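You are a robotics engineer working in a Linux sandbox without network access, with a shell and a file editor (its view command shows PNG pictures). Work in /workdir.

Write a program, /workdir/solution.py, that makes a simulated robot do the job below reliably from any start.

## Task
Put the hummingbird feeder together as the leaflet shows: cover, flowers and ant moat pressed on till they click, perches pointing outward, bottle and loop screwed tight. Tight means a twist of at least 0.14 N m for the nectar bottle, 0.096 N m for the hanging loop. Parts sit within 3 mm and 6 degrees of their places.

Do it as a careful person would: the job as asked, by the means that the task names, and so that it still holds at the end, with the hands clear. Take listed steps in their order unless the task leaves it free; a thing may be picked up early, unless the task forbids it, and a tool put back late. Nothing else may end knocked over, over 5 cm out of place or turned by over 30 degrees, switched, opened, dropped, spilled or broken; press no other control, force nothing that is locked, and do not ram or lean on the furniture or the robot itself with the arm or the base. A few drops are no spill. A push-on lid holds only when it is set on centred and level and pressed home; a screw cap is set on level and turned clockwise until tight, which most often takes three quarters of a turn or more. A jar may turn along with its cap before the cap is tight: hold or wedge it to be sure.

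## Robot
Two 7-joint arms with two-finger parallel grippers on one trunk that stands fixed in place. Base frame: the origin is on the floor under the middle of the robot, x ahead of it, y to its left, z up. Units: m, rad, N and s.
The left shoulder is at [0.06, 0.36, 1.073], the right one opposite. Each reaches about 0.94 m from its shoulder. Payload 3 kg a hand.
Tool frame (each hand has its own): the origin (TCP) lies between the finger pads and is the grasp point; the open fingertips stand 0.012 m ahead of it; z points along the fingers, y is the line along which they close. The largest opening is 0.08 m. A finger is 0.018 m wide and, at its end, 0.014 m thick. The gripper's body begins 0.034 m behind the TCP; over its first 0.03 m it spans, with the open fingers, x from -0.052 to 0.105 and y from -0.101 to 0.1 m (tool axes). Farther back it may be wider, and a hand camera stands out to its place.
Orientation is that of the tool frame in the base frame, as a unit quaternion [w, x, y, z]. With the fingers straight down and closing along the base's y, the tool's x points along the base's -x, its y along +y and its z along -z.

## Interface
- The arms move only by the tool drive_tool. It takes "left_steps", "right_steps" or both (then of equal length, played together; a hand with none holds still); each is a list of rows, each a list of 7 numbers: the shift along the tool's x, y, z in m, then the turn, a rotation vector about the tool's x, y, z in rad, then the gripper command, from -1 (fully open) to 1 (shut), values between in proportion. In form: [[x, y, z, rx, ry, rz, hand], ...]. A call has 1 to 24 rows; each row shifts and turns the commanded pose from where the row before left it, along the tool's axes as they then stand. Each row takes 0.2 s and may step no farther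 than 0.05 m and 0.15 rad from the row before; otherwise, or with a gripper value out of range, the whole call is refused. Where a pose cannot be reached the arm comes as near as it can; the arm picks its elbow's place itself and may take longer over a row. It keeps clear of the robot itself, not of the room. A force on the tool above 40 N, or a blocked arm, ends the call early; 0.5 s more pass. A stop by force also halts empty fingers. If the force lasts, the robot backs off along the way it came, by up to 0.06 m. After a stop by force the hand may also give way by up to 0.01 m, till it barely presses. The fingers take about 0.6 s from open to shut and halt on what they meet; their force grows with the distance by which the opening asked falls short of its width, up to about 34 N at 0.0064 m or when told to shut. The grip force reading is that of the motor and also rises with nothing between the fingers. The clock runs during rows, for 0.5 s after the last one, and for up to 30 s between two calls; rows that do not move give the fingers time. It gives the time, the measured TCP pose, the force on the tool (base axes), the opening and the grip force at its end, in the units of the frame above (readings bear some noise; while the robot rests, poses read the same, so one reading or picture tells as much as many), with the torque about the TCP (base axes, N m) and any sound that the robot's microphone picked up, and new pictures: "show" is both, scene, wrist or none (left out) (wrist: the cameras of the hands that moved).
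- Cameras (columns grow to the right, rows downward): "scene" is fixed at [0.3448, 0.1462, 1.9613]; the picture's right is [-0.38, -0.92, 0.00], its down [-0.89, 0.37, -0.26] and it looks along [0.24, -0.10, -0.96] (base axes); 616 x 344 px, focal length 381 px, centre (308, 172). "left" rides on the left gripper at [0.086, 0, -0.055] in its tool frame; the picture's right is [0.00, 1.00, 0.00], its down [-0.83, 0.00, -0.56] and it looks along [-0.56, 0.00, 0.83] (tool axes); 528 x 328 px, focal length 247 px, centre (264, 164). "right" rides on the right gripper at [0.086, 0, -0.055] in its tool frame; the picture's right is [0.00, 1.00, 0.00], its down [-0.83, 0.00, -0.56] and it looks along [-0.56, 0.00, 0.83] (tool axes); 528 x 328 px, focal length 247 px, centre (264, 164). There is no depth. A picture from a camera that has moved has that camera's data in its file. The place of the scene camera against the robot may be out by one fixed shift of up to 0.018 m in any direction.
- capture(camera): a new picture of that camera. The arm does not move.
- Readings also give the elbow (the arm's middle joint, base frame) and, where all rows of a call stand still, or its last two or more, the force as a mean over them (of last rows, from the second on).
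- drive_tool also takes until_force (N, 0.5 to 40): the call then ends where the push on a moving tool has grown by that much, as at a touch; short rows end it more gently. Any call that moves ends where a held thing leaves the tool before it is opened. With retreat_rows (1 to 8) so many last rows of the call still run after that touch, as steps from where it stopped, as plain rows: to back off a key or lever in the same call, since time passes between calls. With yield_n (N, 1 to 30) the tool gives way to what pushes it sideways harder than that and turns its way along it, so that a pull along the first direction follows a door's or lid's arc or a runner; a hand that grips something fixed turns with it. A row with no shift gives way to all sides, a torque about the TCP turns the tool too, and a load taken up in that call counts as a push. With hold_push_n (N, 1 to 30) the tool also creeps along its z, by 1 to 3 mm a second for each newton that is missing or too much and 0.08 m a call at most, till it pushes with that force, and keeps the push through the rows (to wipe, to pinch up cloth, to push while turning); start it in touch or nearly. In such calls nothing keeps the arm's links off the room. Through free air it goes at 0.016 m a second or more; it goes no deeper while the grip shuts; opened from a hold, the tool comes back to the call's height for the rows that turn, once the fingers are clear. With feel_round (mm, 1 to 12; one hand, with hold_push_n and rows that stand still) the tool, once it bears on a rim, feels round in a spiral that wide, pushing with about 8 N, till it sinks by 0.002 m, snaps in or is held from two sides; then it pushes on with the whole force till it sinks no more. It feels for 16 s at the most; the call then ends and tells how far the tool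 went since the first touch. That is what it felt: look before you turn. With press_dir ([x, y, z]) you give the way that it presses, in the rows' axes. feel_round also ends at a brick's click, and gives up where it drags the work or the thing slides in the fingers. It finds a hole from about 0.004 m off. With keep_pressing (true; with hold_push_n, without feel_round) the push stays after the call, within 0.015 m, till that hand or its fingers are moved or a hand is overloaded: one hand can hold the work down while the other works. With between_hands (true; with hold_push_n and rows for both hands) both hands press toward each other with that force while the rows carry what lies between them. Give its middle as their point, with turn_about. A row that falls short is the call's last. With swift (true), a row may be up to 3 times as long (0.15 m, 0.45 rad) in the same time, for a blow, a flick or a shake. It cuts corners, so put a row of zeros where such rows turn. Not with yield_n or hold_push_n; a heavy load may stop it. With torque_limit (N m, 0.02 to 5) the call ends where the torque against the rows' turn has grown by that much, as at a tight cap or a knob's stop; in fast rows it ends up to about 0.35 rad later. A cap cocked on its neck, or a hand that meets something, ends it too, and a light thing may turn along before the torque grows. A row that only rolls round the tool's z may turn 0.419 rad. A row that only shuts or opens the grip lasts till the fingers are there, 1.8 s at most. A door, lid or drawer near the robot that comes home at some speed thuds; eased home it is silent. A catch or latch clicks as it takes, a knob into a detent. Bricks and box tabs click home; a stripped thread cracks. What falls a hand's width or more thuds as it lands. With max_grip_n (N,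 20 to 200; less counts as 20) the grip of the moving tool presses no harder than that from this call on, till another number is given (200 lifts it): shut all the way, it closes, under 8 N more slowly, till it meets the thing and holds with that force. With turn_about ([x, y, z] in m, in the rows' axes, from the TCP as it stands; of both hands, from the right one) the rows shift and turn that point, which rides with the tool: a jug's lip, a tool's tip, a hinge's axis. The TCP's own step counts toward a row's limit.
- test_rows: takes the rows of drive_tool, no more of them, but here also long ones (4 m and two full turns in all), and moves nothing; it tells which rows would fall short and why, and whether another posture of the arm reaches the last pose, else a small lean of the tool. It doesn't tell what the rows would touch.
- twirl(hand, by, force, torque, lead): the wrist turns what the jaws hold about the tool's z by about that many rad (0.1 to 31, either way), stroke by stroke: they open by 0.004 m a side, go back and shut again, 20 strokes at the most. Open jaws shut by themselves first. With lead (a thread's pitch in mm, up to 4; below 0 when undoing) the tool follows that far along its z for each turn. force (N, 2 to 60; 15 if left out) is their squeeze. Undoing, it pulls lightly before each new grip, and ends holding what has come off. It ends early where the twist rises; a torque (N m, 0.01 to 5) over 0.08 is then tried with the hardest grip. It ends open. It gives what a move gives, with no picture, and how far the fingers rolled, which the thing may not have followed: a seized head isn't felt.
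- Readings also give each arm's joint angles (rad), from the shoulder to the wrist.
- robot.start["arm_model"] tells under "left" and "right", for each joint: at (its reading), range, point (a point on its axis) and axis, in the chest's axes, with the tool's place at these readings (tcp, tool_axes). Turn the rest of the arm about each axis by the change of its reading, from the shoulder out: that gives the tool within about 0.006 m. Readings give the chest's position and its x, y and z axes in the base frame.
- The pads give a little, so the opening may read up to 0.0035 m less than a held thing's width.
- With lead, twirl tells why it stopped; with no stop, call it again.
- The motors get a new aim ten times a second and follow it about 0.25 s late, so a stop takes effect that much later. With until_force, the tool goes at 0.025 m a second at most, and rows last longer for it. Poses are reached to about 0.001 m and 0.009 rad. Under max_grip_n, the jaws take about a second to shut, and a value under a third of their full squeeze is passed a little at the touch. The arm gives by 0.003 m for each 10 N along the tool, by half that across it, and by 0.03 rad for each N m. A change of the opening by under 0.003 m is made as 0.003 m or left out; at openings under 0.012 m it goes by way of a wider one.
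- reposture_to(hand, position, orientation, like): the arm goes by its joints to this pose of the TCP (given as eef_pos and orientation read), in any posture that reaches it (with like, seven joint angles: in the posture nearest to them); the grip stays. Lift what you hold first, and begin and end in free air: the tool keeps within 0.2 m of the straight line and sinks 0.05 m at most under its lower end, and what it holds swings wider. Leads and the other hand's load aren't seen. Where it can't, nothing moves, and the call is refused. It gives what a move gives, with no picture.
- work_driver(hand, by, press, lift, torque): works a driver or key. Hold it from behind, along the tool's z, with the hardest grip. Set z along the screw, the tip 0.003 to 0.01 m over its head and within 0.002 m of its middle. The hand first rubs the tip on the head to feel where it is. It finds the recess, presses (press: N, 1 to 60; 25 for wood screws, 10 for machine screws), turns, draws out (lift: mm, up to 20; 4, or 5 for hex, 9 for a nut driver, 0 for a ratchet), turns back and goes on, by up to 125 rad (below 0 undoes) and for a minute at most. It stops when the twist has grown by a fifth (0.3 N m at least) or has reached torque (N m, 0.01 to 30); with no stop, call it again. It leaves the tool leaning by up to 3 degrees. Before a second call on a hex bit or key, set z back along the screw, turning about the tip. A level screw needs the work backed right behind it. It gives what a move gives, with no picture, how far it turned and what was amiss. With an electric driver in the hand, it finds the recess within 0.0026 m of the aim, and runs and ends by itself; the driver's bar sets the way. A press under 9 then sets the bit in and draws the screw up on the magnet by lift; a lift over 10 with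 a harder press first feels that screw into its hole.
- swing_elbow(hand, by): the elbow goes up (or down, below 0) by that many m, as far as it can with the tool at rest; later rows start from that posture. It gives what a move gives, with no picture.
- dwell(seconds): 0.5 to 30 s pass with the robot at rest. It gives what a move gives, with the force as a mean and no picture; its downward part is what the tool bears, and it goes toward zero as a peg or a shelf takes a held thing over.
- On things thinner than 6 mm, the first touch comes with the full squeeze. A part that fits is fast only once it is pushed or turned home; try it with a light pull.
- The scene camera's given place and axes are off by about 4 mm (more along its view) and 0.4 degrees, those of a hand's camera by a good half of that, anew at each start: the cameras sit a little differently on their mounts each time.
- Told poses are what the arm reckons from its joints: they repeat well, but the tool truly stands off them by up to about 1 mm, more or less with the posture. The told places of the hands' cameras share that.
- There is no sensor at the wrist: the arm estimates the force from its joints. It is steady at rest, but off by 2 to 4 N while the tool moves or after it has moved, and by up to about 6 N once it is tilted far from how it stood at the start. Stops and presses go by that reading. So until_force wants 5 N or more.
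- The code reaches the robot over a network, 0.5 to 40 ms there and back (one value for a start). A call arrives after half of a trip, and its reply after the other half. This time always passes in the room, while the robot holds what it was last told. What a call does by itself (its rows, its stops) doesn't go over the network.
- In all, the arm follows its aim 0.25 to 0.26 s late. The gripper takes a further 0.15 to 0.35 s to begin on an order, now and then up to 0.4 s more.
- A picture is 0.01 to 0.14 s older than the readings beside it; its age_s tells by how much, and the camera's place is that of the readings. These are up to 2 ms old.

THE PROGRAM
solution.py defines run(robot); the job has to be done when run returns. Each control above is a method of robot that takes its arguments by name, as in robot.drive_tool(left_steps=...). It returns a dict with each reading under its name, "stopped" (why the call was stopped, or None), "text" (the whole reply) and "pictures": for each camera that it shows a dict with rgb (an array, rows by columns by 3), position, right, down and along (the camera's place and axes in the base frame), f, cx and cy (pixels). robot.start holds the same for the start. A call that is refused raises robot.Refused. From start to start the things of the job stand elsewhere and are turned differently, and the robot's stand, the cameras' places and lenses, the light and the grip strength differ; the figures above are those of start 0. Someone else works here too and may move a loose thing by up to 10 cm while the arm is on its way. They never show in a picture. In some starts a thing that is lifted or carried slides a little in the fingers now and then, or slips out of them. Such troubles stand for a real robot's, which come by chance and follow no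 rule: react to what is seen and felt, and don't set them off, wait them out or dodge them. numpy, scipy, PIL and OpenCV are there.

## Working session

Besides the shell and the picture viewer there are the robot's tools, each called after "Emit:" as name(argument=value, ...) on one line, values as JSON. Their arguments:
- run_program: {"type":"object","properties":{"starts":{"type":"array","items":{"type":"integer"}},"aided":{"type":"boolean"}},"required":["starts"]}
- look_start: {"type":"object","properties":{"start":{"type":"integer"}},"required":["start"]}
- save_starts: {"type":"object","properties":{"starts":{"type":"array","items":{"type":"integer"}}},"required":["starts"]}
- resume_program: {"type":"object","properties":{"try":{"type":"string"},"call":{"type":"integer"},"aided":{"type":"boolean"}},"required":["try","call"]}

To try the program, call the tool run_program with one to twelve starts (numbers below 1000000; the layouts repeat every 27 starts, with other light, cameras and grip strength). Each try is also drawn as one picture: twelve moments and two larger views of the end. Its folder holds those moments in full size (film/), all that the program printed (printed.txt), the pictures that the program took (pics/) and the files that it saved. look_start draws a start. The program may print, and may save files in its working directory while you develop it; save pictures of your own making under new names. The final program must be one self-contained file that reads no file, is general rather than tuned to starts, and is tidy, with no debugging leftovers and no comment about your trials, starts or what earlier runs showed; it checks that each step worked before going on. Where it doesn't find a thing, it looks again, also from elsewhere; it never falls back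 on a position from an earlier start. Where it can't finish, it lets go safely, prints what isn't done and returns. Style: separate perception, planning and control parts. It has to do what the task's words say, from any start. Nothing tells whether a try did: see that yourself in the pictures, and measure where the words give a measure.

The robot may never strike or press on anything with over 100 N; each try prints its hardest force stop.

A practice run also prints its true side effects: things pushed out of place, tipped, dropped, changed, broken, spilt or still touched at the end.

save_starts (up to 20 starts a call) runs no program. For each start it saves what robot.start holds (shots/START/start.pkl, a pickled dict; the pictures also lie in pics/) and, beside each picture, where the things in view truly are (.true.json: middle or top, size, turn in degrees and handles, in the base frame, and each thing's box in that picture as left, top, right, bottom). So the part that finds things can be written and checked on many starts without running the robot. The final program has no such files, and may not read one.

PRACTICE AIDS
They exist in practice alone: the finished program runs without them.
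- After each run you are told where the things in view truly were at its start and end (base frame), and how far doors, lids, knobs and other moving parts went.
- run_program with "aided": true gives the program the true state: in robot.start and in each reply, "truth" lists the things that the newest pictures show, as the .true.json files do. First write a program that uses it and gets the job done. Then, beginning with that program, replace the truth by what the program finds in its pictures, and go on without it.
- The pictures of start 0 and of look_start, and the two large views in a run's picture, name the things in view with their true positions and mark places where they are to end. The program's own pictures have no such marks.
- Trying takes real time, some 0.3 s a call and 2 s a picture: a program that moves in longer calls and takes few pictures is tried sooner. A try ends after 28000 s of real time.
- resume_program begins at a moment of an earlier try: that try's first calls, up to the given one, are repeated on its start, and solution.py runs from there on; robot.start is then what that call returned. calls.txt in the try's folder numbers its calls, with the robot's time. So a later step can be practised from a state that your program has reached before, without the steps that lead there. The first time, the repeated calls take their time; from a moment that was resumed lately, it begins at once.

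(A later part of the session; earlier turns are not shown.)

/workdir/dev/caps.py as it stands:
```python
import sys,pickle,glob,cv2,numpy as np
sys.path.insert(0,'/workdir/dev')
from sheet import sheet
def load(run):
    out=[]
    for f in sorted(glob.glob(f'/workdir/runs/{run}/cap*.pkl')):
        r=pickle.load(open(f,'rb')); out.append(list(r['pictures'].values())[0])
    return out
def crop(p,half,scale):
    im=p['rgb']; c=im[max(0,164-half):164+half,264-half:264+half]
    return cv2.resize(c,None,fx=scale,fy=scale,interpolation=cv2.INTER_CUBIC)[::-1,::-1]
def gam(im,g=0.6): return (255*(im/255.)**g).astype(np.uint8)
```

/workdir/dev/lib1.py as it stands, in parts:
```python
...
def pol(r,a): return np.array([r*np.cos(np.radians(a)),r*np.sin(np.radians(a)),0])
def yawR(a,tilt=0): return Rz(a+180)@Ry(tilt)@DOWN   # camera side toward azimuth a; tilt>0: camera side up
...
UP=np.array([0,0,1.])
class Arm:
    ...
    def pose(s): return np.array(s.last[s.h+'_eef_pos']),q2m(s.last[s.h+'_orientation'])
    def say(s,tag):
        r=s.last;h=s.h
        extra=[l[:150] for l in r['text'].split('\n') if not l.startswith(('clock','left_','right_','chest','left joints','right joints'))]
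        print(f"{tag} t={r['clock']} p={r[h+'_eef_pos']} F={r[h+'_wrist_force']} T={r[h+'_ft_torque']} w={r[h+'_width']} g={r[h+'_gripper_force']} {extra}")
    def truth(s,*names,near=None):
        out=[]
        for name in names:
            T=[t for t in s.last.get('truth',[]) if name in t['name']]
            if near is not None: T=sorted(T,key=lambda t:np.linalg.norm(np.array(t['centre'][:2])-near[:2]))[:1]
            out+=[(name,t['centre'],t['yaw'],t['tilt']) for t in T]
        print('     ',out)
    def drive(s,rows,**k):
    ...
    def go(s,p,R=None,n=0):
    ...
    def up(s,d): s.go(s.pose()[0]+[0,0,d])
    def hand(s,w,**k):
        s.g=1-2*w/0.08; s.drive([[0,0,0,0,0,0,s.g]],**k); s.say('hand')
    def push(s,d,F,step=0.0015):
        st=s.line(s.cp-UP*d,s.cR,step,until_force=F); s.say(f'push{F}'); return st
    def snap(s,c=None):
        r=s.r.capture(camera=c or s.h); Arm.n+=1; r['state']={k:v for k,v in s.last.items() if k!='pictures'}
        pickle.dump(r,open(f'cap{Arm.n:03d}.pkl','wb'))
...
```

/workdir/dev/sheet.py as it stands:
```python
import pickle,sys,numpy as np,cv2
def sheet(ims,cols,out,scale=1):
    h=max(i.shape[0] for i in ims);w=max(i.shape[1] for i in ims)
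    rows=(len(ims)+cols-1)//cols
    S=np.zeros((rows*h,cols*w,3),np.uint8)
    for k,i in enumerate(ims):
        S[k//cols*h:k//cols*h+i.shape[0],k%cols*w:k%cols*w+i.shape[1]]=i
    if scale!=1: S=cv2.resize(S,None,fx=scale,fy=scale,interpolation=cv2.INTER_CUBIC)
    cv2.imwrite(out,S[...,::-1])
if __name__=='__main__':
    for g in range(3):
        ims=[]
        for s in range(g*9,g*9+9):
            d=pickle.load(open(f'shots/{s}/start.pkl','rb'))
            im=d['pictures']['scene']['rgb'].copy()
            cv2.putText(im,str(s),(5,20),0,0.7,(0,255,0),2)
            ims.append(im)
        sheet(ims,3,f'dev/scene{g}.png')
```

Emit:
resume_program(try="012_start0", call=134, aided=true)

```text
start 0: the program ran to its end; ended at 271 s after 22 calls; force stops 0; side effects: feeder bottle is still touched; picture: runs/013_start0/film.png
truly, at the start (base frame, m): feeder base middle [0.675, -0.231, 0.898], turned -169.0 degrees; feeder perch middle [0.603, 0.113, 0.893], turned -64.0 degrees; feeder perch middle [0.714, 0.215, 0.893], turned -162.0 degrees; feeder perch middle [0.598, 0.333, 0.893], turned -11.0 degrees; feeder perch middle [0.608, 0.389, 0.893], turned 5.0 degrees; feeder cover middle [0.635, -0.03, 0.898], turned 94.0 degrees; feeder flower middle [0.821, -0.099, 0.892], turned 127.0 degrees; feeder flower middle [0.652, 0.221, 0.892], turned -151.0 degrees; feeder flower middle [0.71, 0.4, 0.892], turned 16.0 degrees; feeder flower middle [0.666, 0.309, 0.892], turned 73.0 degrees; nectar bottle middle [0.894, -0.263, 0.913], turned -78.0 degrees; ant moat middle [0.874, -0.394, 0.902], turned 114.0 degrees; hanging loop middle [0.717, -0.363, 0.893], turned -82.0 degrees; feeder leaflet middle [0.87, 0.21, 1.018],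 turned -90.0 degrees; gift tag drawer middle [0.708, -0.243, 0.754], slid to 0.0 (shut 0.0, open 0.28)
truly, at the end (base frame, m): feeder base middle [0.654, -0.019, 0.898], turned 36.0 degrees; feeder perch middle [0.603, 0.113, 0.893], turned -64.0 degrees; feeder perch middle [0.714, 0.215, 0.893], turned -162.0 degrees; feeder perch middle [0.598, 0.333, 0.893], turned -11.0 degrees; feeder perch middle [0.608, 0.389, 0.893], turned 5.0 degrees; feeder cover middle [0.654, -0.019, 0.92], turned -54.0 degrees; feeder flower middle [0.821, -0.099, 0.892], turned 127.0 degrees; feeder flower middle [0.692, 0.008, 0.923], turned 35.0 degrees; feeder flower middle [0.71, 0.4, 0.892], turned 16.0 degrees; feeder flower middle [0.666, 0.309, 0.892], turned 73.0 degrees; nectar bottle middle [0.654, -0.019, 0.978], turned 36.0 degrees; ant moat middle [0.874, -0.394, 0.902], turned 114.0 degrees; hanging loop middle [0.717, -0.363, 0.893], turned -82.0 degrees; feeder leaflet middle [0.87, 0.21, 1.018], turned -90.0 degrees; ribbon drawer middle [0.708, 0.203, 0.754], slid to 0.0 (shut 0.0, open 0.28); gift tag drawer middle [0.708, -0.243, 0.754], slid to 0.0 (shut 0.0, open 0.28)
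truly, parts that move: gift tag drawer slides from 0 (shut) to 280 (open) mm: 0 at the start, 0 to 0 on the way, 0 at the end; ribbon drawer slides from 0 (shut) to 280 (open) mm: 0 at the start, 0 to 0 on the way, 0 at the end
 []
      [('bottle', [0.654, -0.02, 0.979], 111.0, 0), ('base', [0.654, -0.02, 0.898], 36.0, 0)]
-46.51756021509732
turn t=257.0 p=[0.6544, -0.0198, 1.0032] F=[-2.7, -3.7, 18.8] T=[0.03, -0.04, 0.14] w=0.0561 g=33.8 []
      [('bottle', [0.654, -0.02, 0.979], 104.0, 0), ('base', [0.654, -0.02, 0.898], 36.0, 0)]
-53.74501021400074
turn t=258.4 p=[0.6543, -0.0193, 1.0033] F=[-0.1, -1.4, 16.1] T=[-0.03, 0.2, -0.07] w=0.0561 g=33.9 []
      [('bottle', [0.654, -0.019, 0.979], 97.0, 0), ('base', [0.654, -0.019, 0.898], 36.0, 0)]
-60.512924175607026
turn t=259.7 p=[0.6545, -0.0192, 1.0032] F=[-1.3, -2.9, 18.4] T=[0.02, 0.07, -0.06] w=0.0561 g=33.5 []
      [('bottle', [0.654, -0.019, 0.979], 90.0, 0), ('base', [0.654, -0.019, 0.898], 36.0, 0)]
-67.31649950910565
turn t=261.1 p=[0.6545, -0.0192, 1.0031] F=[-1.8, -3.3, 17.9] T=[0.18, -0.15, 0.04] w=0.0561 g=33.5 []
      [('bottle', [0.654, -0.019, 0.978], 84.0, 0), ('base', [0.654, -0.019, 0.898], 36.0, 0)]
-73.9918505447514
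turn t=262.4 p=[0.6544, -0.0193, 1.0031] F=[-0.7, -1.7, 18.5] T=[0.09, 0.16, 0.01] w=0.0561 g=34.1 []
      [('bottle', [0.654, -0.019, 0.978], 77.0, 0), ('base', [0.654, -0.019, 0.898], 36.0, 0)]
-81.23982245579582
turn t=263.8 p=[0.6544, -0.0192, 1.003] F=[-1.7, -1.9, 17.7] T=[0.12, 0.07, 0.1] w=0.0561 g=33.5 []
      [('bottle', [0.654, -0.019, 0.978], 70.0, 0), ('base', [0.654, -0.019, 0.898], 36.0, 0)]
-87.7312139837598
turn t=265.1 p=[0.6545, -0.0191, 1.0029] F=[-1.6, -1.3, 16.2] T=[-0.09, -0.08, 0.05] w=0.0561 g=33.9 []
      [('bottle', [0.654, -0.019, 0.978], 63.0, 0), ('base', [0.654, -0.019, 0.898], 36.0, 0)]
-94.62007521062453
turn t=266.5 p=[0.6545, -0.0191, 1.0028] F=[-2.9, -3.0, 18.6] T=[0.14, 0.05, -0.02] w=0.0561 g=34.1 []
      [('bottle', [0.654, -0.019, 0.978], 56.0, 0), ('base', [0.654, -0.019, 0.898], 36.0, 0)]
-101.76787773340575
turn t=267.8 p=[0.6548, -0.0193, 1.0027] F=[-1.7, -3.3, 19.2] T=[0.09, -0.03, 0.0] w=0.0561 g=34.0 []
      [('bottle', [0.655, -0.019, 0.978], 49.0, 0), ('base', [0.654, -0.019, 0.898], 36.0, 0)]
-108.55178468143282
turn t=269.2 p=[0.6547, -0.0193, 1.0027] F=[-1.4, -2.2, 18.7] T=[0.16, 0.15, 0.07] w=0.0561 g=33.4 []
      [('bottle', [0.654, -0.019, 0.978], 42.0, 0), ('base', [0.654, -0.019, 0.898], 36.0, 0)]
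-115.32119684283903
turn t=270.5 p=[0.6547, -0.0192, 1.0026] F=[-1.9, -2.8, 18.9] T=[0.23, 0.07, 0.14] w=0.0561 g=33.8 []
      [('bottle', [0.654, -0.019, 0.978], 36.0, 0), ('base', [0.654, -0.019, 0.898], 36.0, 0)]
-122.10230052527295
```

```bash
cd /workdir; cat runs/013_start0/printed.txt | cut -c1-260
```

```text
hand t=243.0 p=[0.6542, -0.0193, 1.0058] F=[-1.1, -0.8, -0.3] T=[0.06, -0.11, 0.13] w=0.0705 g=0.1 []
  go err [-0.1 -1.7 -4. ] [-0.2  0.  -0.3] [0.492, 0.478, 0.031, 1.58, -0.019, 1.086, 0.885]
  go err [ 0.8 -1.6 -3.3] [ 0.1  0.1 -0.3] [0.314, 0.492, 0.246, 1.574, -0.127, 1.093, -0.452]
  go err [ 0.4 -0.8 -2.5] [ 0.   0.1 -0.1] [0.14, 0.525, 0.466, 1.566, -0.253, 1.114, -1.777]
  go err [ 0.1 -0.8 -2.5] [-0.1  0.4 -0.1] [0.14, 0.525, 0.468, 1.566, -0.251, 1.117, -1.777]
hand t=254.3 p=[0.6542, -0.0201, 1.0033] F=[-0.3, -2.9, 6.4] T=[0.3, -0.12, -0.04] w=0.0561 g=34.3 []
turn t=255.7 p=[0.6541, -0.0201, 1.0032] F=[-2.3, -4.6, 17.5] T=[0.08, 0.19, 0.16] w=0.0561 g=34.1 []
      [('bottle', [0.654, -0.02, 0.979], 111.0, 0), ('base', [0.654, -0.02, 0.898], 36.0, 0)]
-46.51756021509732
turn t=257.0 p=[0.6544, -0.0198, 1.0032] F=[-2.7, -3.7, 18.8] T=[0.03, -0.04, 0.14] w=0.0561 g=33.8 []
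      [('bottle', [0.654, -0.02, 0.979], 104.0, 0), ('base', [0.654, -0.02, 0.898], 36.0, 0)]
-53.74501021400074
turn t=258.4 p=[0.6543, -0.0193, 1.0033] F=[-0.1, -1.4, 16.1] T=[-0.03, 0.2, -0.07] w=0.0561 g=33.9 []
      [('bottle', [0.654, -0.019, 0.979], 97.0, 0), ('base', [0.654, -0.019, 0.898], 36.0, 0)]
-60.512924175607026
turn t=259.7 p=[0.6545, -0.0192, 1.0032] F=[-1.3, -2.9, 18.4] T=[0.02, 0.07, -0.06] w=0.0561 g=33.5 []
      [('bottle', [0.654, -0.019, 0.979], 90.0, 0), ('base', [0.654, -0.019, 0.898], 36.0, 0)]
-67.31649950910565
turn t=261.1 p=[0.6545, -0.0192, 1.0031] F=[-1.8, -3.3, 17.9] T=[0.18, -0.15, 0.04] w=0.0561 g=33.5 []
      [('bottle', [0.654, -0.019, 0.978], 84.0, 0), ('base', [0.654, -0.019, 0.898], 36.0, 0)]
-73.9918505447514
turn t=262.4 p=[0.6544, -0.0193, 1.0031] F=[-0.7, -1.7, 18.5] T=[0.09, 0.16, 0.01] w=0.0561 g=34.1 []
      [('bottle', [0.654, -0.019, 0.978], 77.0, 0), ('base', [0.654, -0.019, 0.898], 36.0, 0)]
-81.23982245579582
turn t=263.8 p=[0.6544, -0.0192, 1.003] F=[-1.7, -1.9, 17.7] T=[0.12, 0.07, 0.1] w=0.0561 g=33.5 []
      [('bottle', [0.654, -0.019, 0.978], 70.0, 0), ('base', [0.654, -0.019, 0.898], 36.0, 0)]
-87.7312139837598
turn t=265.1 p=[0.6545, -0.0191, 1.0029] F=[-1.6, -1.3, 16.2] T=[-0.09, -0.08, 0.05] w=0.0561 g=33.9 []
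      [('bottle', [0.654, -0.019, 0.978], 63.0, 0), ('base', [0.654, -0.019, 0.898], 36.0, 0)]
-94.62007521062453
turn t=266.5 p=[0.6545, -0.0191, 1.0028] F=[-2.9, -3.0, 18.6] T=[0.14, 0.05, -0.02] w=0.0561 g=34.1 []
      [('bottle', [0.654, -0.019, 0.978], 56.0, 0), ('base', [0.654, -0.019, 0.898], 36.0, 0)]
-101.76787773340575
turn t=267.8 p=[0.6548, -0.0193, 1.0027] F=[-1.7, -3.3, 19.2] T=[0.09, -0.03, 0.0] w=0.0561 g=34.0 []
      [('bottle', [0.655, -0.019, 0.978], 49.0, 0), ('base', [0.654, -0.019, 0.898], 36.0, 0)]
-108.55178468143282
turn t=269.2 p=[0.6547, -0.0193, 1.0027] F=[-1.4, -2.2, 18.7] T=[0.16, 0.15, 0.07] w=0.0561 g=33.4 []
      [('bottle', [0.654, -0.019, 0.978], 42.0, 0), ('base', [0.654, -0.019, 0.898], 36.0, 0)]
-115.32119684283903
turn t=270.5 p=[0.6547, -0.0192, 1.0026] F=[-1.9, -2.8, 18.9] T=[0.23, 0.07, 0.14] w=0.0561 g=33.8 []
      [('bottle', [0.654, -0.019, 0.978], 36.0, 0), ('base', [0.654, -0.019, 0.898], 36.0, 0)]
-122.10230052527295
```

```bash
cd /workdir; cat dev/lib1.py > solution.py; cat >> solution.py <<'E'

def az(r): return round(float(np.degrees(np.arctan2(r.pose()[1][1,0],r.pose()[1][0,0]))),1)
def run(robot):
    r=Arm(robot,'right'); r.g=1
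    for i in range(3):
        st=r.drive([[0,0,0,0,0,0.03,1]]*3,hold_push_n=18,torque_limit=0.25); r.say('turn'); r.truth('bottle','base'); print(az(r))
    r.last=robot.dwell(seconds=0.5); r.say('dwell')
    r.drive([[0,0,-0.002,0,0,0,1]]); r.say('up2')
    r.hand(0.07)
    r.drive([[0,0,-0.008,0,0,0,r.g]]); r.say('up8')
    r.cp,r.cR=r.pose()
    p=r.pose()[0]
    for a in (160,240,320): r.go(p,yawR(a),0)
    r.go([p[0],p[1],1.008],yawR(320),2); r.say('down'); r.truth('bottle','base')
    r.hand(0)
    for i in range(10):
        st=r.drive([[0,0,0,0,0,0.03,1]]*4,hold_push_n=18,torque_limit=0.25 if i<5 else 0.6); r.say('turn'); r.truth('bottle','base')
        print(az(r))
    r.snap()
E
```

```text
(no output)
```

Emit:
resume_program(try="012_start0", call=134, aided=true)

```text
start 0: the program ran to its end; ended at 273 s after 25 calls; force stops 0; side effects: feeder bottle is still touched; picture: runs/014_start0/film.png
truly, at the start (base frame, m): feeder base middle [0.675, -0.231, 0.898], turned -169.0 degrees; feeder perch middle [0.603, 0.113, 0.893], turned -64.0 degrees; feeder perch middle [0.714, 0.215, 0.893], turned -162.0 degrees; feeder perch middle [0.598, 0.333, 0.893], turned -11.0 degrees; feeder perch middle [0.608, 0.389, 0.893], turned 5.0 degrees; feeder cover middle [0.635, -0.03, 0.898], turned 94.0 degrees; feeder flower middle [0.821, -0.099, 0.892], turned 127.0 degrees; feeder flower middle [0.652, 0.221, 0.892], turned -151.0 degrees; feeder flower middle [0.71, 0.4, 0.892], turned 16.0 degrees; feeder flower middle [0.666, 0.309, 0.892], turned 73.0 degrees; nectar bottle middle [0.894, -0.263, 0.913], turned -78.0 degrees; ant moat middle [0.874, -0.394, 0.902], turned 114.0 degrees; hanging loop middle [0.717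, -0.363, 0.893], turned -82.0 degrees; feeder leaflet middle [0.87, 0.21, 1.018], turned -90.0 degrees; gift tag drawer middle [0.708, -0.243, 0.754], slid to 0.0 (shut 0.0, open 0.28)
truly, at the end (base frame, m): feeder base middle [0.655, -0.02, 0.898], turned 34.0 degrees; feeder perch middle [0.603, 0.113, 0.893], turned -64.0 degrees; feeder perch middle [0.714, 0.215, 0.893], turned -162.0 degrees; feeder perch middle [0.598, 0.333, 0.893], turned -11.0 degrees; feeder perch middle [0.608, 0.389, 0.893], turned 5.0 degrees; feeder cover middle [0.655, -0.02, 0.92], turned -55.0 degrees; feeder flower middle [0.821, -0.099, 0.892], turned 127.0 degrees; feeder flower middle [0.693, 0.007, 0.923], turned 34.0 degrees; feeder flower middle [0.71, 0.4, 0.892], turned 16.0 degrees; feeder flower middle [0.666, 0.309, 0.892], turned 73.0 degrees; nectar bottle middle [0.655, -0.02, 0.976], turned -177.0 degrees; ant moat middle [0.874, -0.394, 0.902], turned 114.0 degrees; hanging loop middle [0.717, -0.363, 0.893], turned -82.0 degrees; feeder leaflet middle [0.87, 0.21, 1.018], turned -90.0 degrees; gift tag drawer middle [0.708, -0.243, 0.754], slid to 0.0 (shut 0.0, open 0.28); ribbon drawer middle [0.708, 0.203, 0.754], slid to 0.0 (shut 0.0, open 0.28)
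truly, parts that move: gift tag drawer slides from 0 (shut) to 280 (open) mm: 0 at the start, 0 to 0 on the way, 0 at the end; ribbon drawer slides from 0 (shut) to 280 (open) mm: 0 at the start, 0 to 0 on the way, 0 at the end
57] F=[-1.1, 0.6, -0.1] T=[-0.09, -0.2, 0.04] w=0.0705 g=0.0 []
up8 t=247.9 p=[0.6538, -0.0214, 1.0049] F=[-1.0, 0.0, -0.7] T=[0.05, -0.1, 0.12] w=0.0705 g=0.1 []
down t=257.8 p=[0.6538, -0.0209, 1.0087] F=[-0.7, -1.3, -0.7] T=[0.14, -0.06, -0.01] w=0.0705 g=0.1 []
      [('bottle', [0.654, -0.02, 0.976], -108.0, 0), ('base', [0.654, -0.02, 0.898], 35.0, 0)]
hand t=259.5 p=[0.6539, -0.021, 1.0084] F=[-1.1, -1.5, -0.6] T=[0.15, -0.12, 0.0] w=0.0549 g=34.1 []
turn t=260.8 p=[0.6539, -0.0209, 1.0083] F=[-4.8, -5.3, 18.2] T=[0.05, 0.21, 0.01] w=0.0549 g=34.1 []
      [('bottle', [0.654, -0.021, 0.976], -115.0, 0), ('base', [0.654, -0.021, 0.898], 35.0, 0)]
-46.5
turn t=262.2 p=[0.6539, -0.021, 1.0082] F=[-3.6, -4.1, 16.5] T=[0.05, 0.26, -0.02] w=0.0549 g=33.5 []
      [('bottle', [0.654, -0.021, 0.976], -122.0, 0), ('base', [0.654, -0.021, 0.898], 35.0, 0)]
-53.3
turn t=263.5 p=[0.6539, -0.021, 1.0081] F=[-4.3, -3.8, 15.6] T=[-0.04, 0.19, 0.13] w=0.0549 g=33.8 []
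      [('bottle', [0.654, -0.021, 0.976], -129.0, 0), ('base', [0.654, -0.021, 0.898], 35.0, 0)]
-60.3
turn t=264.9 p=[0.6539, -0.021, 1.0081] F=[-5.0, -3.7, 17.5] T=[-0.09, 0.13, 0.01] w=0.0549 g=33.8 []
      [('bottle', [0.654, -0.021, 0.976], -136.0, 0), ('base', [0.654, -0.021, 0.898], 35.0, 0)]
-66.9
turn t=266.2 p=[0.6538, -0.021, 1.008] F=[-5.0, -4.8, 17.3] T=[0.0, 0.19, 0.03] w=0.0549 g=34.0 []
      [('bottle', [0.654, -0.021, 0.976], -143.0, 0), ('base', [0.654, -0.021, 0.898], 35.0, 0)]
-74.2
turn t=267.6 p=[0.6538, -0.021, 1.0079] F=[-4.1, -4.3, 17.5] T=[0.06, 0.23, 0.01] w=0.0549 g=33.4 []
      [('bottle', [0.654, -0.021, 0.976], -149.0, 0), ('base', [0.654, -0.021, 0.898], 35.0, 0)]
-80.8
turn t=268.9 p=[0.6538, -0.021, 1.0078] F=[-4.4, -4.0, 17.3] T=[0.0, 0.29, 0.16] w=0.0549 g=33.8 []
      [('bottle', [0.654, -0.021, 0.976], -156.0, 0), ('base', [0.654, -0.021, 0.898], 35.0, 0)]
-87.7
turn t=270.3 p=[0.654, -0.0208, 1.0077] F=[-4.6, -3.7, 18.0] T=[-0.03, 0.15, 0.23] w=0.0549 g=34.1 []
      [('bottle', [0.654, -0.02, 0.976], -163.0, 0), ('base', [0.654, -0.02, 0.898], 35.0, 0)]
-94.5
turn t=271.6 p=[0.6542, -0.0205, 1.0079] F=[-3.9, -2.9, 17.2] T=[0.09, 0.05, 0.3] w=0.0549 g=34.1 []
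      [('bottle', [0.654, -0.02, 0.976], -170.0, 0), ('base', [0.654, -0.02, 0.898], 34.0, 0)]
-101.0
turn t=273.0 p=[0.6543, -0.0204, 1.0078] F=[-5.0, -1.9, 17.8] T=[0.07, 0.1, 0.22] w=0.0549 g=34.2 []
      [('bottle', [0.655, -0.02, 0.976], -177.0, 0), ('base', [0.655, -0.02, 0.898], 34.0, 0)]
-108.1
```

```bash
cd /workdir; cat runs/014_start0/printed.txt | cut -c1-330
```

```text
turn t=241.5 p=[0.6543, -0.0195, 1.0058] F=[-2.0, 0.9, 18.8] T=[-0.11, 0.22, 0.09] w=0.0543 g=34.3 []
      [('bottle', [0.654, -0.02, 0.976], -98.0, 0), ('base', [0.654, -0.02, 0.898], 35.0, 0)]
95.1
turn t=242.7 p=[0.6545, -0.0194, 1.0057] F=[-2.1, 1.6, 16.2] T=[-0.08, -0.2, 0.13] w=0.0543 g=34.1 []
      [('bottle', [0.654, -0.02, 0.976], -103.0, 0), ('base', [0.654, -0.02, 0.898], 35.0, 0)]
90.2
turn t=243.8 p=[0.6545, -0.0195, 1.0057] F=[-2.3, 3.2, 17.4] T=[-0.14, -0.05, 0.09] w=0.0543 g=34.6 []
      [('bottle', [0.654, -0.02, 0.976], -108.0, 0), ('base', [0.654, -0.02, 0.898], 35.0, 0)]
84.7
dwell t=244.9 p=[0.6545, -0.0194, 1.0057] F=[-1.9, 1.8, 18.0] T=[-0.16, -0.04, 0.04] w=0.0543 g=34.2 []
up2 t=245.6 p=[0.6545, -0.0194, 1.0057] F=[-0.5, 2.1, 15.2] T=[-0.25, 0.06, 0.0] w=0.0543 g=33.5 []
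hand t=247.2 p=[0.6545, -0.0194, 1.0057] F=[-1.1, 0.6, -0.1] T=[-0.09, -0.2, 0.04] w=0.0705 g=0.0 []
up8 t=247.9 p=[0.6538, -0.0214, 1.0049] F=[-1.0, 0.0, -0.7] T=[0.05, -0.1, 0.12] w=0.0705 g=0.1 []
down t=257.8 p=[0.6538, -0.0209, 1.0087] F=[-0.7, -1.3, -0.7] T=[0.14, -0.06, -0.01] w=0.0705 g=0.1 []
      [('bottle', [0.654, -0.02, 0.976], -108.0, 0), ('base', [0.654, -0.02, 0.898], 35.0, 0)]
hand t=259.5 p=[0.6539, -0.021, 1.0084] F=[-1.1, -1.5, -0.6] T=[0.15, -0.12, 0.0] w=0.0549 g=34.1 []
turn t=260.8 p=[0.6539, -0.0209, 1.0083] F=[-4.8, -5.3, 18.2] T=[0.05, 0.21, 0.01] w=0.0549 g=34.1 []
      [('bottle', [0.654, -0.021, 0.976], -115.0, 0), ('base', [0.654, -0.021, 0.898], 35.0, 0)]
-46.5
turn t=262.2 p=[0.6539, -0.021, 1.0082] F=[-3.6, -4.1, 16.5] T=[0.05, 0.26, -0.02] w=0.0549 g=33.5 []
      [('bottle', [0.654, -0.021, 0.976], -122.0, 0), ('base', [0.654, -0.021, 0.898], 35.0, 0)]
-53.3
turn t=263.5 p=[0.6539, -0.021, 1.0081] F=[-4.3, -3.8, 15.6] T=[-0.04, 0.19, 0.13] w=0.0549 g=33.8 []
      [('bottle', [0.654, -0.021, 0.976], -129.0, 0), ('base', [0.654, -0.021, 0.898], 35.0, 0)]
-60.3
turn t=264.9 p=[0.6539, -0.021, 1.0081] F=[-5.0, -3.7, 17.5] T=[-0.09, 0.13, 0.01] w=0.0549 g=33.8 []
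      [('bottle', [0.654, -0.021, 0.976], -136.0, 0), ('base', [0.654, -0.021, 0.898], 35.0, 0)]
-66.9
turn t=266.2 p=[0.6538, -0.021, 1.008] F=[-5.0, -4.8, 17.3] T=[0.0, 0.19, 0.03] w=0.0549 g=34.0 []
      [('bottle', [0.654, -0.021, 0.976], -143.0, 0), ('base', [0.654, -0.021, 0.898], 35.0, 0)]
-74.2
turn t=267.6 p=[0.6538, -0.021, 1.0079] F=[-4.1, -4.3, 17.5] T=[0.06, 0.23, 0.01] w=0.0549 g=33.4 []
      [('bottle', [0.654, -0.021, 0.976], -149.0, 0), ('base', [0.654, -0.021, 0.898], 35.0, 0)]
-80.8
turn t=268.9 p=[0.6538, -0.021, 1.0078] F=[-4.4, -4.0, 17.3] T=[0.0, 0.29, 0.16] w=0.0549 g=33.8 []
      [('bottle', [0.654, -0.021, 0.976], -156.0, 0), ('base', [0.654, -0.021, 0.898], 35.0, 0)]
-87.7
turn t=270.3 p=[0.654, -0.0208, 1.0077] F=[-4.6, -3.7, 18.0] T=[-0.03, 0.15, 0.23] w=0.0549 g=34.1 []
      [('bottle', [0.654, -0.02, 0.976], -163.0, 0), ('base', [0.654, -0.02, 0.898], 35.0, 0)]
-94.5
turn t=271.6 p=[0.6542, -0.0205, 1.0079] F=[-3.9, -2.9, 17.2] T=[0.09, 0.05, 0.3] w=0.0549 g=34.1 []
      [('bottle', [0.654, -0.02, 0.976], -170.0, 0), ('base', [0.654, -0.02, 0.898], 34.0, 0)]
-101.0
turn t=273.0 p=[0.6543, -0.0204, 1.0078] F=[-5.0, -1.9, 17.8] T=[0.07, 0.1, 0.22] w=0.0549 g=34.2 []
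      [('bottle', [0.655, -0.02, 0.976], -177.0, 0), ('base', [0.655, -0.02, 0.898], 34.0, 0)]
-108.1
```

```bash
cd /workdir; tail -2 runs/014_start0/calls.txt; cat dev/lib1.py > solution.py; cat >> solution.py <<'E'

def az(r): return round(float(np.degrees(np.arctan2(r.pose()[1][1,0],r.pose()[1][0,0]))),1)
def brief(r,tag):
    L=r.last; T={t['name']:t for t in L.get('truth',[])}
    b=[t for n,t in T.items() if 'bottle' in n][0]; a=[t for n,t in T.items() if 'base' in n][0]
    ex=[l[:100] for l in L['text'].split('\n') if not l.startswith(('clock','left_','right_','chest','left joints','right joints'))]
    print(tag,'az',az(r),'z',L['right_eef_pos'][2],'Fz',L['right_wrist_force'][2],'Tz',L['right_ft_torque'][2],'bottle',b['yaw'],b['centre'][2],'base',a['yaw'],ex)
def run(robot):
    r=Arm(robot,'right'); r.g=1
    for i in range(22):
        st=r.drive([[0,0,0,0,0,0.03,1]]*4,hold_push_n=18 if i<11 else 30); brief(r,'turn')
    r.snap()
E
```

```text
158 273.0 s drive_tool
159 273.0 s capture
```

Emit:
resume_program(try="014_start0", call=158, aided=true)

```text
start 0: the program ran to its end; ended at 303 s after 23 calls; force stops 0; side effects: feeder bottle is still touched; picture: runs/015_start0/film.png
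truly, at the start (base frame, m): feeder base middle [0.675, -0.231, 0.898], turned -169.0 degrees; feeder perch middle [0.603, 0.113, 0.893], turned -64.0 degrees; feeder perch middle [0.714, 0.215, 0.893], turned -162.0 degrees; feeder perch middle [0.598, 0.333, 0.893], turned -11.0 degrees; feeder perch middle [0.608, 0.389, 0.893], turned 5.0 degrees; feeder cover middle [0.635, -0.03, 0.898], turned 94.0 degrees; feeder flower middle [0.821, -0.099, 0.892], turned 127.0 degrees; feeder flower middle [0.652, 0.221, 0.892], turned -151.0 degrees; feeder flower middle [0.71, 0.4, 0.892], turned 16.0 degrees; feeder flower middle [0.666, 0.309, 0.892], turned 73.0 degrees; nectar bottle middle [0.894, -0.263, 0.913], turned -78.0 degrees; ant moat middle [0.874, -0.394, 0.902], turned 114.0 degrees; hanging loop middle [0.717, -0.363, 0.893], turned -82.0 degrees; feeder leaflet middle [0.87, 0.21, 1.018], turned -90.0 degrees; gift tag drawer middle [0.708, -0.243, 0.754], slid to 0.0 (shut 0.0, open 0.28)
truly, at the end (base frame, m): feeder base middle [0.656, -0.02, 0.898], turned -79.0 degrees; feeder perch middle [0.603, 0.113, 0.893], turned -64.0 degrees; feeder perch middle [0.714, 0.215, 0.893], turned -162.0 degrees; feeder perch middle [0.598, 0.333, 0.893], turned -11.0 degrees; feeder perch middle [0.608, 0.389, 0.893], turned 5.0 degrees; feeder cover middle [0.656, -0.02, 0.92], turned 159.0 degrees; feeder flower middle [0.821, -0.099, 0.892], turned 127.0 degrees; feeder flower middle [0.639, -0.063, 0.923], turned -112.0 degrees; feeder flower middle [0.71, 0.4, 0.892], turned 16.0 degrees; feeder flower middle [0.666, 0.309, 0.892], turned 73.0 degrees; nectar bottle middle [0.656, -0.02, 0.976], turned 36.0 degrees; ant moat middle [0.874,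 -0.394, 0.902], turned 114.0 degrees; hanging loop middle [0.717, -0.363, 0.893], turned -82.0 degrees; feeder leaflet middle [0.87, 0.21, 1.018], turned -90.0 degrees; ribbon drawer middle [0.708, 0.203, 0.754], slid to 0.0 (shut 0.0, open 0.28); gift tag drawer middle [0.708, -0.243, 0.754], slid to 0.0 (shut 0.0, open 0.28)
truly, parts that move: gift tag drawer slides from 0 (shut) to 280 (open) mm: 0 at the start, 0 to 0 on the way, 0 at the end; ribbon drawer slides from 0 (shut) to 280 (open) mm: 0 at the start, 0 to 0 on the way, 0 at the end
turn az -114.9 z 1.0074 Fz 19.8 Tz 0.21 bottle 177.0 0.976 base 29.0 []
turn az -121.8 z 1.0074 Fz 17.5 Tz 0.33 bottle 170.0 0.976 base 23.0 []
turn az -128.5 z 1.0073 Fz 17.5 Tz 0.28 bottle 163.0 0.976 base 17.0 []
turn az -135.6 z 1.0073 Fz 17.4 Tz 0.25 bottle 156.0 0.976 base 10.0 []
turn az -142.2 z 1.0073 Fz 18.5 Tz 0.45 bottle 149.0 0.976 base 4.0 []
turn az -149.3 z 1.0073 Fz 16.9 Tz 0.27 bottle 142.0 0.976 base -2.0 []
turn az -156.1 z 1.0072 Fz 19.0 Tz 0.36 bottle 136.0 0.976 base -8.0 []
turn az -163.1 z 1.0072 Fz 18.5 Tz 0.18 bottle 129.0 0.976 base -14.0 []
turn az -169.8 z 1.0072 Fz 17.3 Tz 0.22 bottle 122.0 0.976 base -20.0 []
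turn az -176.8 z 1.0072 Fz 18.1 Tz 0.26 bottle 115.0 0.976 base -27.0 []
turn az 176.3 z 1.0073 Fz 18.2 Tz 0.39 bottle 108.0 0.976 base -32.0 []
turn az 169.6 z 1.0072 Fz 29.1 Tz 0.5 bottle 102.0 0.976 base -37.0 []
turn az 162.9 z 1.0068 Fz 28.0 Tz 0.64 bottle 95.0 0.976 base -41.0 []
turn az 155.9 z 1.0061 Fz 29.8 Tz 0.53 bottle 89.0 0.976 base -45.0 []
turn az 148.8 z 1.0056 Fz 29.1 Tz 0.28 bottle 83.0 0.976 base -49.0 []
turn az 141.9 z 1.0048 Fz 29.9 Tz 0.34 bottle 76.0 0.976 base -52.0 []
turn az 135.2 z 1.0047 Fz 30.7 Tz 0.48 bottle 70.0 0.976 base -56.0 []
turn az 128.2 z 1.0047 Fz 29.3 Tz 0.34 bottle 63.0 0.976 base -61.0 []
turn az 121.4 z 1.0047 Fz 29.8 Tz 0.3 bottle 56.0 0.976 base -66.0 []
turn az 114.4 z 1.0047 Fz 29.3 Tz 0.47 bottle 49.0 0.976 base -70.0 []
turn az 107.6 z 1.0046 Fz 28.6 Tz 0.39 bottle 42.0 0.976 base -74.0 []
turn az 101.0 z 1.0046 Fz 29.6 Tz 0.38 bottle 36.0 0.976 base -79.0 []
```

```bash
cd /workdir; cat dev/lib1.py > solution.py; cat >> solution.py <<'E'

def run(robot):
    r=Arm(robot,'right'); r.g=1
    r.hand(0.075)
    r.drive([[0,0,-0.03,0,0,0,r.g]]*3); r.cp,r.cR=r.pose()
    M=np.array([0.8744,-0.3943,Z]); R=yawR(180,-15); g=M+UP*0.018
    r.go([0.7,-0.3,1.1],yawR(180)); r.go(g+UP*0.08,R); r.snap(); r.go(g+UP*0.02,R); r.go(g,R,3); r.hand(0); r.truth('moat'); r.up(0.05); r.snap(); r.truth('moat')
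    r.go([0.78,-0.2,1.09],R)
    B=np.array([0.6545,-0.0202,Z]); t=B+UP*(0.032+0.1085+0.018); R=yawR(200,-15)
    r.go(t+UP*0.04,R); r.snap(); r.go(t+UP*0.013,R,3); r.snap(); r.truth('moat','bottle')
    for F in (5,10,16,24):
        r.push(0.03,F); print('depth',(t[2]-r.pose()[0][2])*1000); r.truth('moat','bottle')
        if 'snap' in r.last['text']: break
    r.snap()
    r.hand(0.075); r.drive([[0,0,-0.03,0,0,0,r.g]]*2); r.cp,r.cR=r.pose(); r.snap(); r.truth('moat','bottle')
    # loop
    N=np.array([0.7351,-0.3606,0.8983]); az=188.5; a=pol(np.cos(np.radians(16.3)),az)-UP*np.sin(np.radians(16.3)); C=N+a*0.0252
    R=yawR(az,-25); g=C-R[:,2]*0.001; g[2]=Z+0.0165; g[:2]=(C-R[:,2]*(g[2]-C[2])/-R[2,2])[:2]
    print('ring in tool',R.T@(C-g))
    r.go([0.7,-0.3,1.12],R); r.g=1-2*0.045/0.08; r.go(g+UP*0.05,R); r.snap(); r.go(g+UP*0.012,R,2); r.push(0.012,6); r.snap(); r.hand(0); r.truth('loop'); r.snap(); r.up(0.05); r.snap(); r.truth('loop')
E
```

```text
(no output)
```

Emit:
resume_program(try="014_start0", call=158, aided=true)

```text
start 0: the program ran to its end; ended at 317 s after 40 calls; force stops 0; side effects: feeder hanger is still touched; picture: runs/016_start0/film.png
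truly, at the start (base frame, m): feeder base middle [0.675, -0.231, 0.898], turned -169.0 degrees; feeder perch middle [0.603, 0.113, 0.893], turned -64.0 degrees; feeder perch middle [0.714, 0.215, 0.893], turned -162.0 degrees; feeder perch middle [0.598, 0.333, 0.893], turned -11.0 degrees; feeder perch middle [0.608, 0.389, 0.893], turned 5.0 degrees; feeder cover middle [0.635, -0.03, 0.898], turned 94.0 degrees; feeder flower middle [0.821, -0.099, 0.892], turned 127.0 degrees; feeder flower middle [0.652, 0.221, 0.892], turned -151.0 degrees; feeder flower middle [0.71, 0.4, 0.892], turned 16.0 degrees; feeder flower middle [0.666, 0.309, 0.892], turned 73.0 degrees; nectar bottle middle [0.894, -0.263, 0.913], turned -78.0 degrees; ant moat middle [0.874, -0.394, 0.902], turned 114.0 degrees; hanging loop middle [0.717, -0.363, 0.893], turned -82.0 degrees; feeder leaflet middle [0.87, 0.21, 1.018], turned -90.0 degrees; gift tag drawer middle [0.708, -0.243, 0.754], slid to 0.0 (shut 0.0, open 0.28)
truly, at the end (base frame, m): feeder base middle [0.655, -0.02, 0.898], turned 34.0 degrees; feeder perch middle [0.603, 0.113, 0.893], turned -64.0 degrees; feeder perch middle [0.714, 0.215, 0.893], turned -162.0 degrees; feeder perch middle [0.598, 0.333, 0.893], turned -11.0 degrees; feeder perch middle [0.608, 0.389, 0.893], turned 5.0 degrees; feeder cover middle [0.655, -0.02, 0.92], turned -55.0 degrees; feeder flower middle [0.821, -0.099, 0.892], turned 127.0 degrees; feeder flower middle [0.693, 0.006, 0.923], turned 34.0 degrees; feeder flower middle [0.71, 0.4, 0.892], turned 16.0 degrees; feeder flower middle [0.666, 0.309, 0.892], turned 73.0 degrees; nectar bottle middle [0.655, -0.02, 0.976], turned -177.0 degrees; ant moat middle [0.655, -0.02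, 1.042], turned 134.0 degrees; hanging loop middle [0.715, -0.363, 0.942], turned -80.0 degrees; gift tag drawer middle [0.708, -0.243, 0.754], slid to 0.0 (shut 0.0, open 0.28); streamer drawer middle [0.708, -0.243, 0.602], slid to 0.0 (shut 0.0, open 0.28); ribbon drawer middle [0.708, 0.203, 0.754], slid to 0.0 (shut 0.0, open 0.28)
truly, parts that move: gift tag drawer slides from 0 (shut) to 280 (open) mm: 0 at the start, 0 to 0 on the way, 0 at the end; ribbon drawer slides from 0 (shut) to 280 (open) mm: 0 at the start, 0 to 0 on the way, 0 at the end; streamer drawer slides from 0 (shut) to 280 (open) mm: 0 at the start, 0 to 0 on the way, 0 at the end
hand t=274.5 p=[0.6548, -0.0204, 1.0078] F=[-1.7, -0.4, -0.1] T=[-0.03, -0.1, 0.03] w=0.075 g=0.1 []
hand t=286.7 p=[0.8743, -0.3942, 0.9028] F=[-0.8, -0.3, -1.2] T=[-0.04, -0.12, 0.07] w=0.0513 g=33.7 []
      [('moat', [0.874, -0.394, 0.903], 114.0, 0)]
      [('moat', [0.874, -0.394, 0.953], 114.0, 0)]
      [('moat', [0.655, -0.019, 1.056], 134.0, 0), ('bottle', [0.655, -0.02, 0.976], -177.0, 0)]
push5 t=298.2 p=[0.6546, -0.0199, 1.0441] F=[0.3, -0.6, 1.1] T=[0.09, 0.15, 0.08] w=0.0513 g=33.8 ["stopped in row 12 (right hand): the force on the tool changed by as much as was asked; the commanded pose now lies on the row's line, as far along as "]
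depth -0.5999999999999339
      [('moat', [0.655, -0.02, 1.043], 134.0, 0), ('bottle', [0.655, -0.02, 0.976], -177.0, 0)]
push10 t=300.0 p=[0.6548, -0.0198, 1.0441] F=[-0.1, -0.8, 1.3] T=[0.15, 0.04, 0.1] w=0.0513 g=33.7 ["stopped in row 6 (right hand): the force on the tool changed by as much as was asked; the commanded pose now lies on the row's line, as far along as t"]
depth -0.5999999999999339
      [('moat', [0.655, -0.02, 1.043], 134.0, 0), ('bottle', [0.655, -0.02, 0.976], -177.0, 0)]
push16 t=302.4 p=[0.6548, -0.0199, 1.0428] F=[-0.5, -1.8, 0.3] T=[0.25, 0.04, 0.16] w=0.0513 g=33.8 ['heard: snap', "stopped in row 9 (right hand): the force on the tool changed by as much as was asked; the commanded pose now lies on the row's line, as far along as t"]
depth 0.700000000000145
      [('moat', [0.655, -0.02, 1.042], 134.0, 0), ('bottle', [0.655, -0.02, 0.976], -177.0, 0)]
hand t=303.6 p=[0.6548, -0.0197, 1.0429] F=[-0.8, -0.9, 0.4] T=[0.08, -0.09, 0.06] w=0.0753 g=0.0 []
      [('moat', [0.655, -0.02, 1.042], 134.0, 0), ('bottle', [0.655, -0.02, 0.976], -177.0, 0)]
ring in tool [ 9.63933842e-18 -2.02904043e-18  1.13347819e-02]
push6 t=313.9 p=[0.7062, -0.3655, 0.901] F=[-0.7, 0.2, 0.7] T=[-0.02, 0.02, 0.04] w=0.0453 g=0.1 []
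hand t=315.6 p=[0.7062, -0.3655, 0.901] F=[-0.6, 0.2, 0.6] T=[-0.03, 0.02, 0.03] w=0.0276 g=33.7 []
      [('loop', [0.717, -0.364, 0.893], -80.0, 106)]
      [('loop', [0.715, -0.363, 0.942], -80.0, 106)]
```

```bash
cd /workdir; cat runs/016_start0/printed.txt | cut -c1-300; tail -2 runs/016_start0/calls.txt; python -c "
import sys; sys.path.insert(0,'dev')
from caps import *
P=load('016_start0'); sheet([p['rgb'][::-1,::-1] for p in P],3,'dev/a.png')"
```

```text
hand t=274.5 p=[0.6548, -0.0204, 1.0078] F=[-1.7, -0.4, -0.1] T=[-0.03, -0.1, 0.03] w=0.075 g=0.1 []
hand t=286.7 p=[0.8743, -0.3942, 0.9028] F=[-0.8, -0.3, -1.2] T=[-0.04, -0.12, 0.07] w=0.0513 g=33.7 []
      [('moat', [0.874, -0.394, 0.903], 114.0, 0)]
      [('moat', [0.874, -0.394, 0.953], 114.0, 0)]
      [('moat', [0.655, -0.019, 1.056], 134.0, 0), ('bottle', [0.655, -0.02, 0.976], -177.0, 0)]
push5 t=298.2 p=[0.6546, -0.0199, 1.0441] F=[0.3, -0.6, 1.1] T=[0.09, 0.15, 0.08] w=0.0513 g=33.8 ["stopped in row 12 (right hand): the force on the tool changed by as much as was asked; the commanded pose now lies on the row's line, as far along as "]
depth -0.5999999999999339
      [('moat', [0.655, -0.02, 1.043], 134.0, 0), ('bottle', [0.655, -0.02, 0.976], -177.0, 0)]
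push10 t=300.0 p=[0.6548, -0.0198, 1.0441] F=[-0.1, -0.8, 1.3] T=[0.15, 0.04, 0.1] w=0.0513 g=33.7 ["stopped in row 6 (right hand): the force on the tool changed by as much as was asked; the commanded pose now lies on the row's line, as far along as t"]
depth -0.5999999999999339
      [('moat', [0.655, -0.02, 1.043], 134.0, 0), ('bottle', [0.655, -0.02, 0.976], -177.0, 0)]
push16 t=302.4 p=[0.6548, -0.0199, 1.0428] F=[-0.5, -1.8, 0.3] T=[0.25, 0.04, 0.16] w=0.0513 g=33.8 ['heard: snap', "stopped in row 9 (right hand): the force on the tool changed by as much as was asked; the commanded pose now lies on the row's line, as far along as t"]
depth 0.700000000000145
      [('moat', [0.655, -0.02, 1.042], 134.0, 0), ('bottle', [0.655, -0.02, 0.976], -177.0, 0)]
hand t=303.6 p=[0.6548, -0.0197, 1.0429] F=[-0.8, -0.9, 0.4] T=[0.08, -0.09, 0.06] w=0.0753 g=0.0 []
      [('moat', [0.655, -0.02, 1.042], 134.0, 0), ('bottle', [0.655, -0.02, 0.976], -177.0, 0)]
ring in tool [ 9.63933842e-18 -2.02904043e-18  1.13347819e-02]
push6 t=313.9 p=[0.7062, -0.3655, 0.901] F=[-0.7, 0.2, 0.7] T=[-0.02, 0.02, 0.04] w=0.0453 g=0.1 []
hand t=315.6 p=[0.7062, -0.3655, 0.901] F=[-0.6, 0.2, 0.6] T=[-0.03, 0.02, 0.03] w=0.0276 g=33.7 []
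      [('loop', [0.717, -0.364, 0.893], -80.0, 106)]
      [('loop', [0.715, -0.363, 0.942], -80.0, 106)]
197 316.6 s drive_tool
198 316.6 s capture
```

View /workdir/dev/a.png

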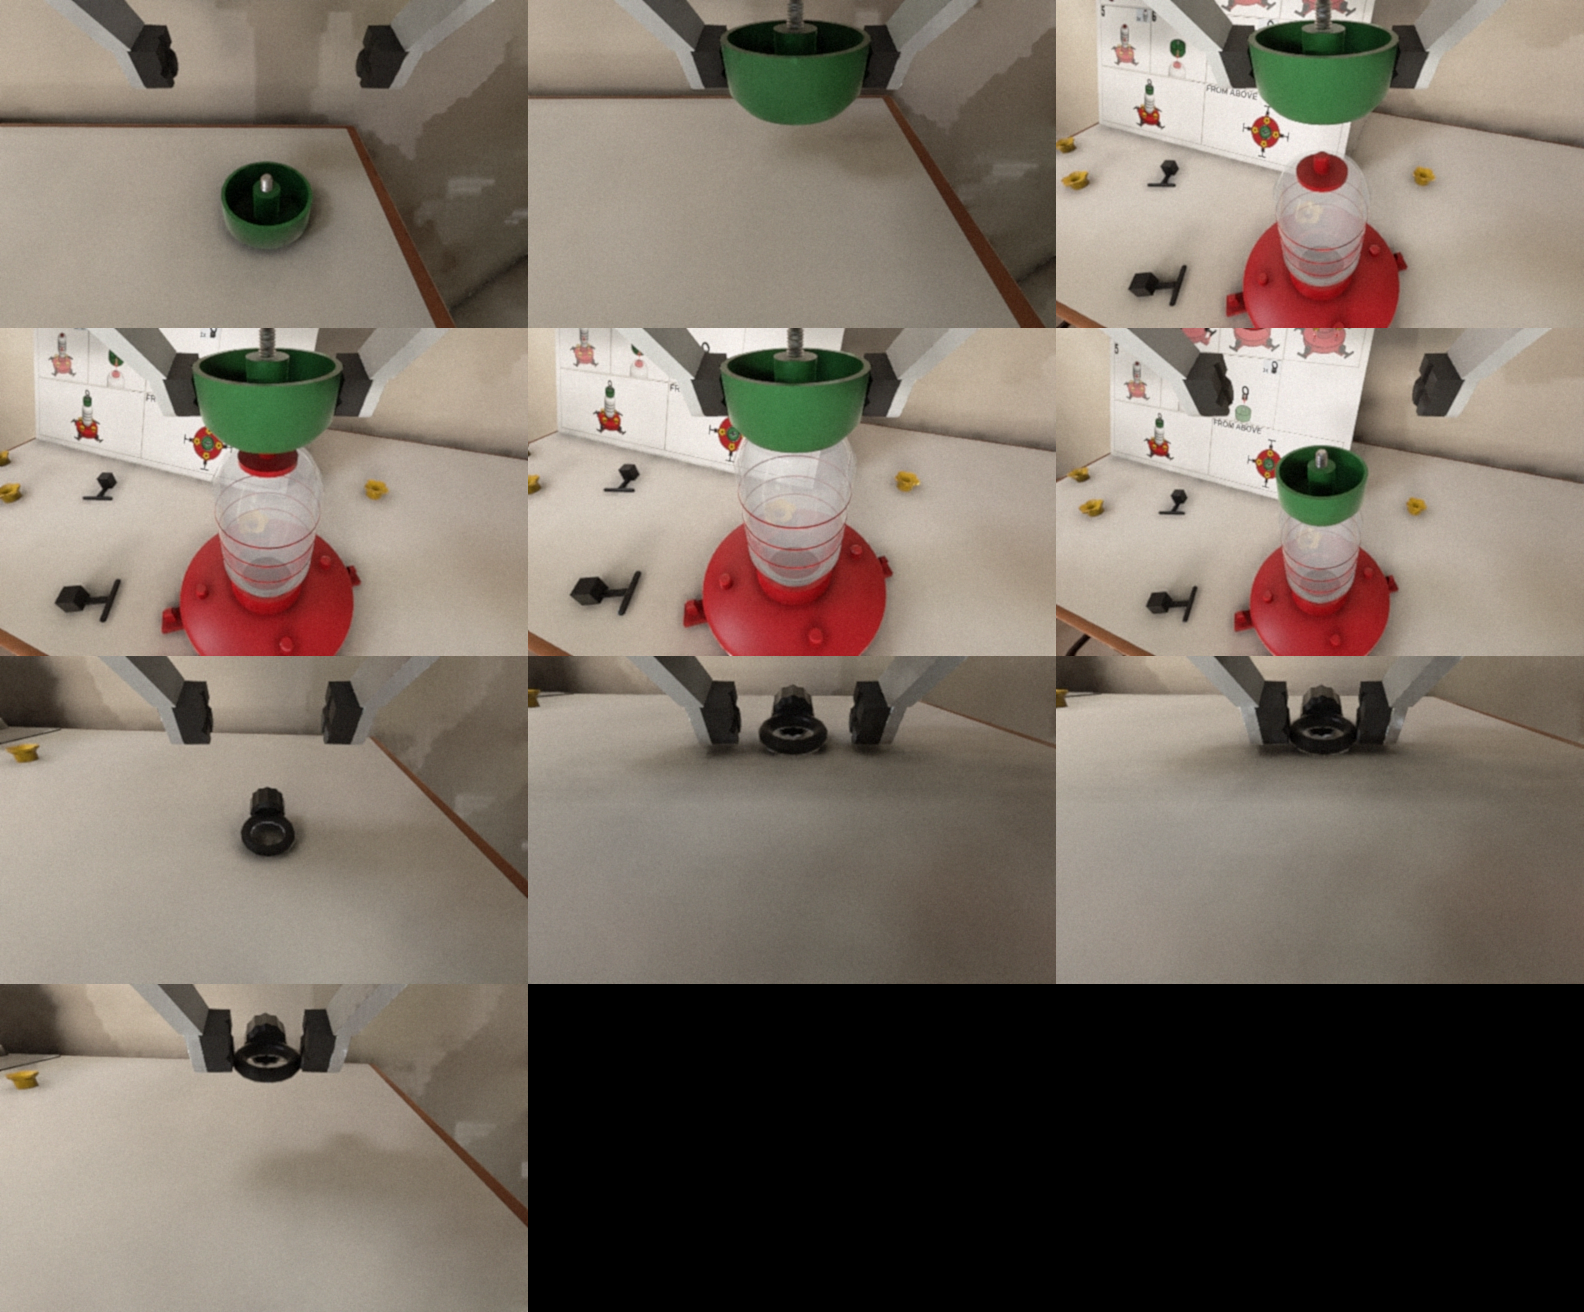

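```bash
cd /workdir; cat dev/lib1.py > solution.py; cat >> solution.py <<'E'

def run(robot):
    r=Arm(robot,'right'); r.g=1
    r.go([0.655,-0.2,1.1],yawR(140,0)); r.go([0.655,-0.15,1.12],yawR(90,30)); R=yawR(90,81.3); r.go([0.655,-0.12,1.12],R,2); r.truth('loop'); print(r.last['right_joint angles'])
    B=np.array([0.6547,-0.0199,1.0595]); t=B+UP*0.0252-R@[0,0,0.0113]
    r.go(t+UP*0.02,R,2); r.snap(); r.truth('loop','moat'); r.go(t+UP*0.004,R,3); r.snap(); r.truth('loop','moat')
    r.push(0.02,5); print('depth',(t[2]-r.pose()[0][2])*1000); r.truth('loop','moat'); r.snap()
E
```

```text
(no output)
```

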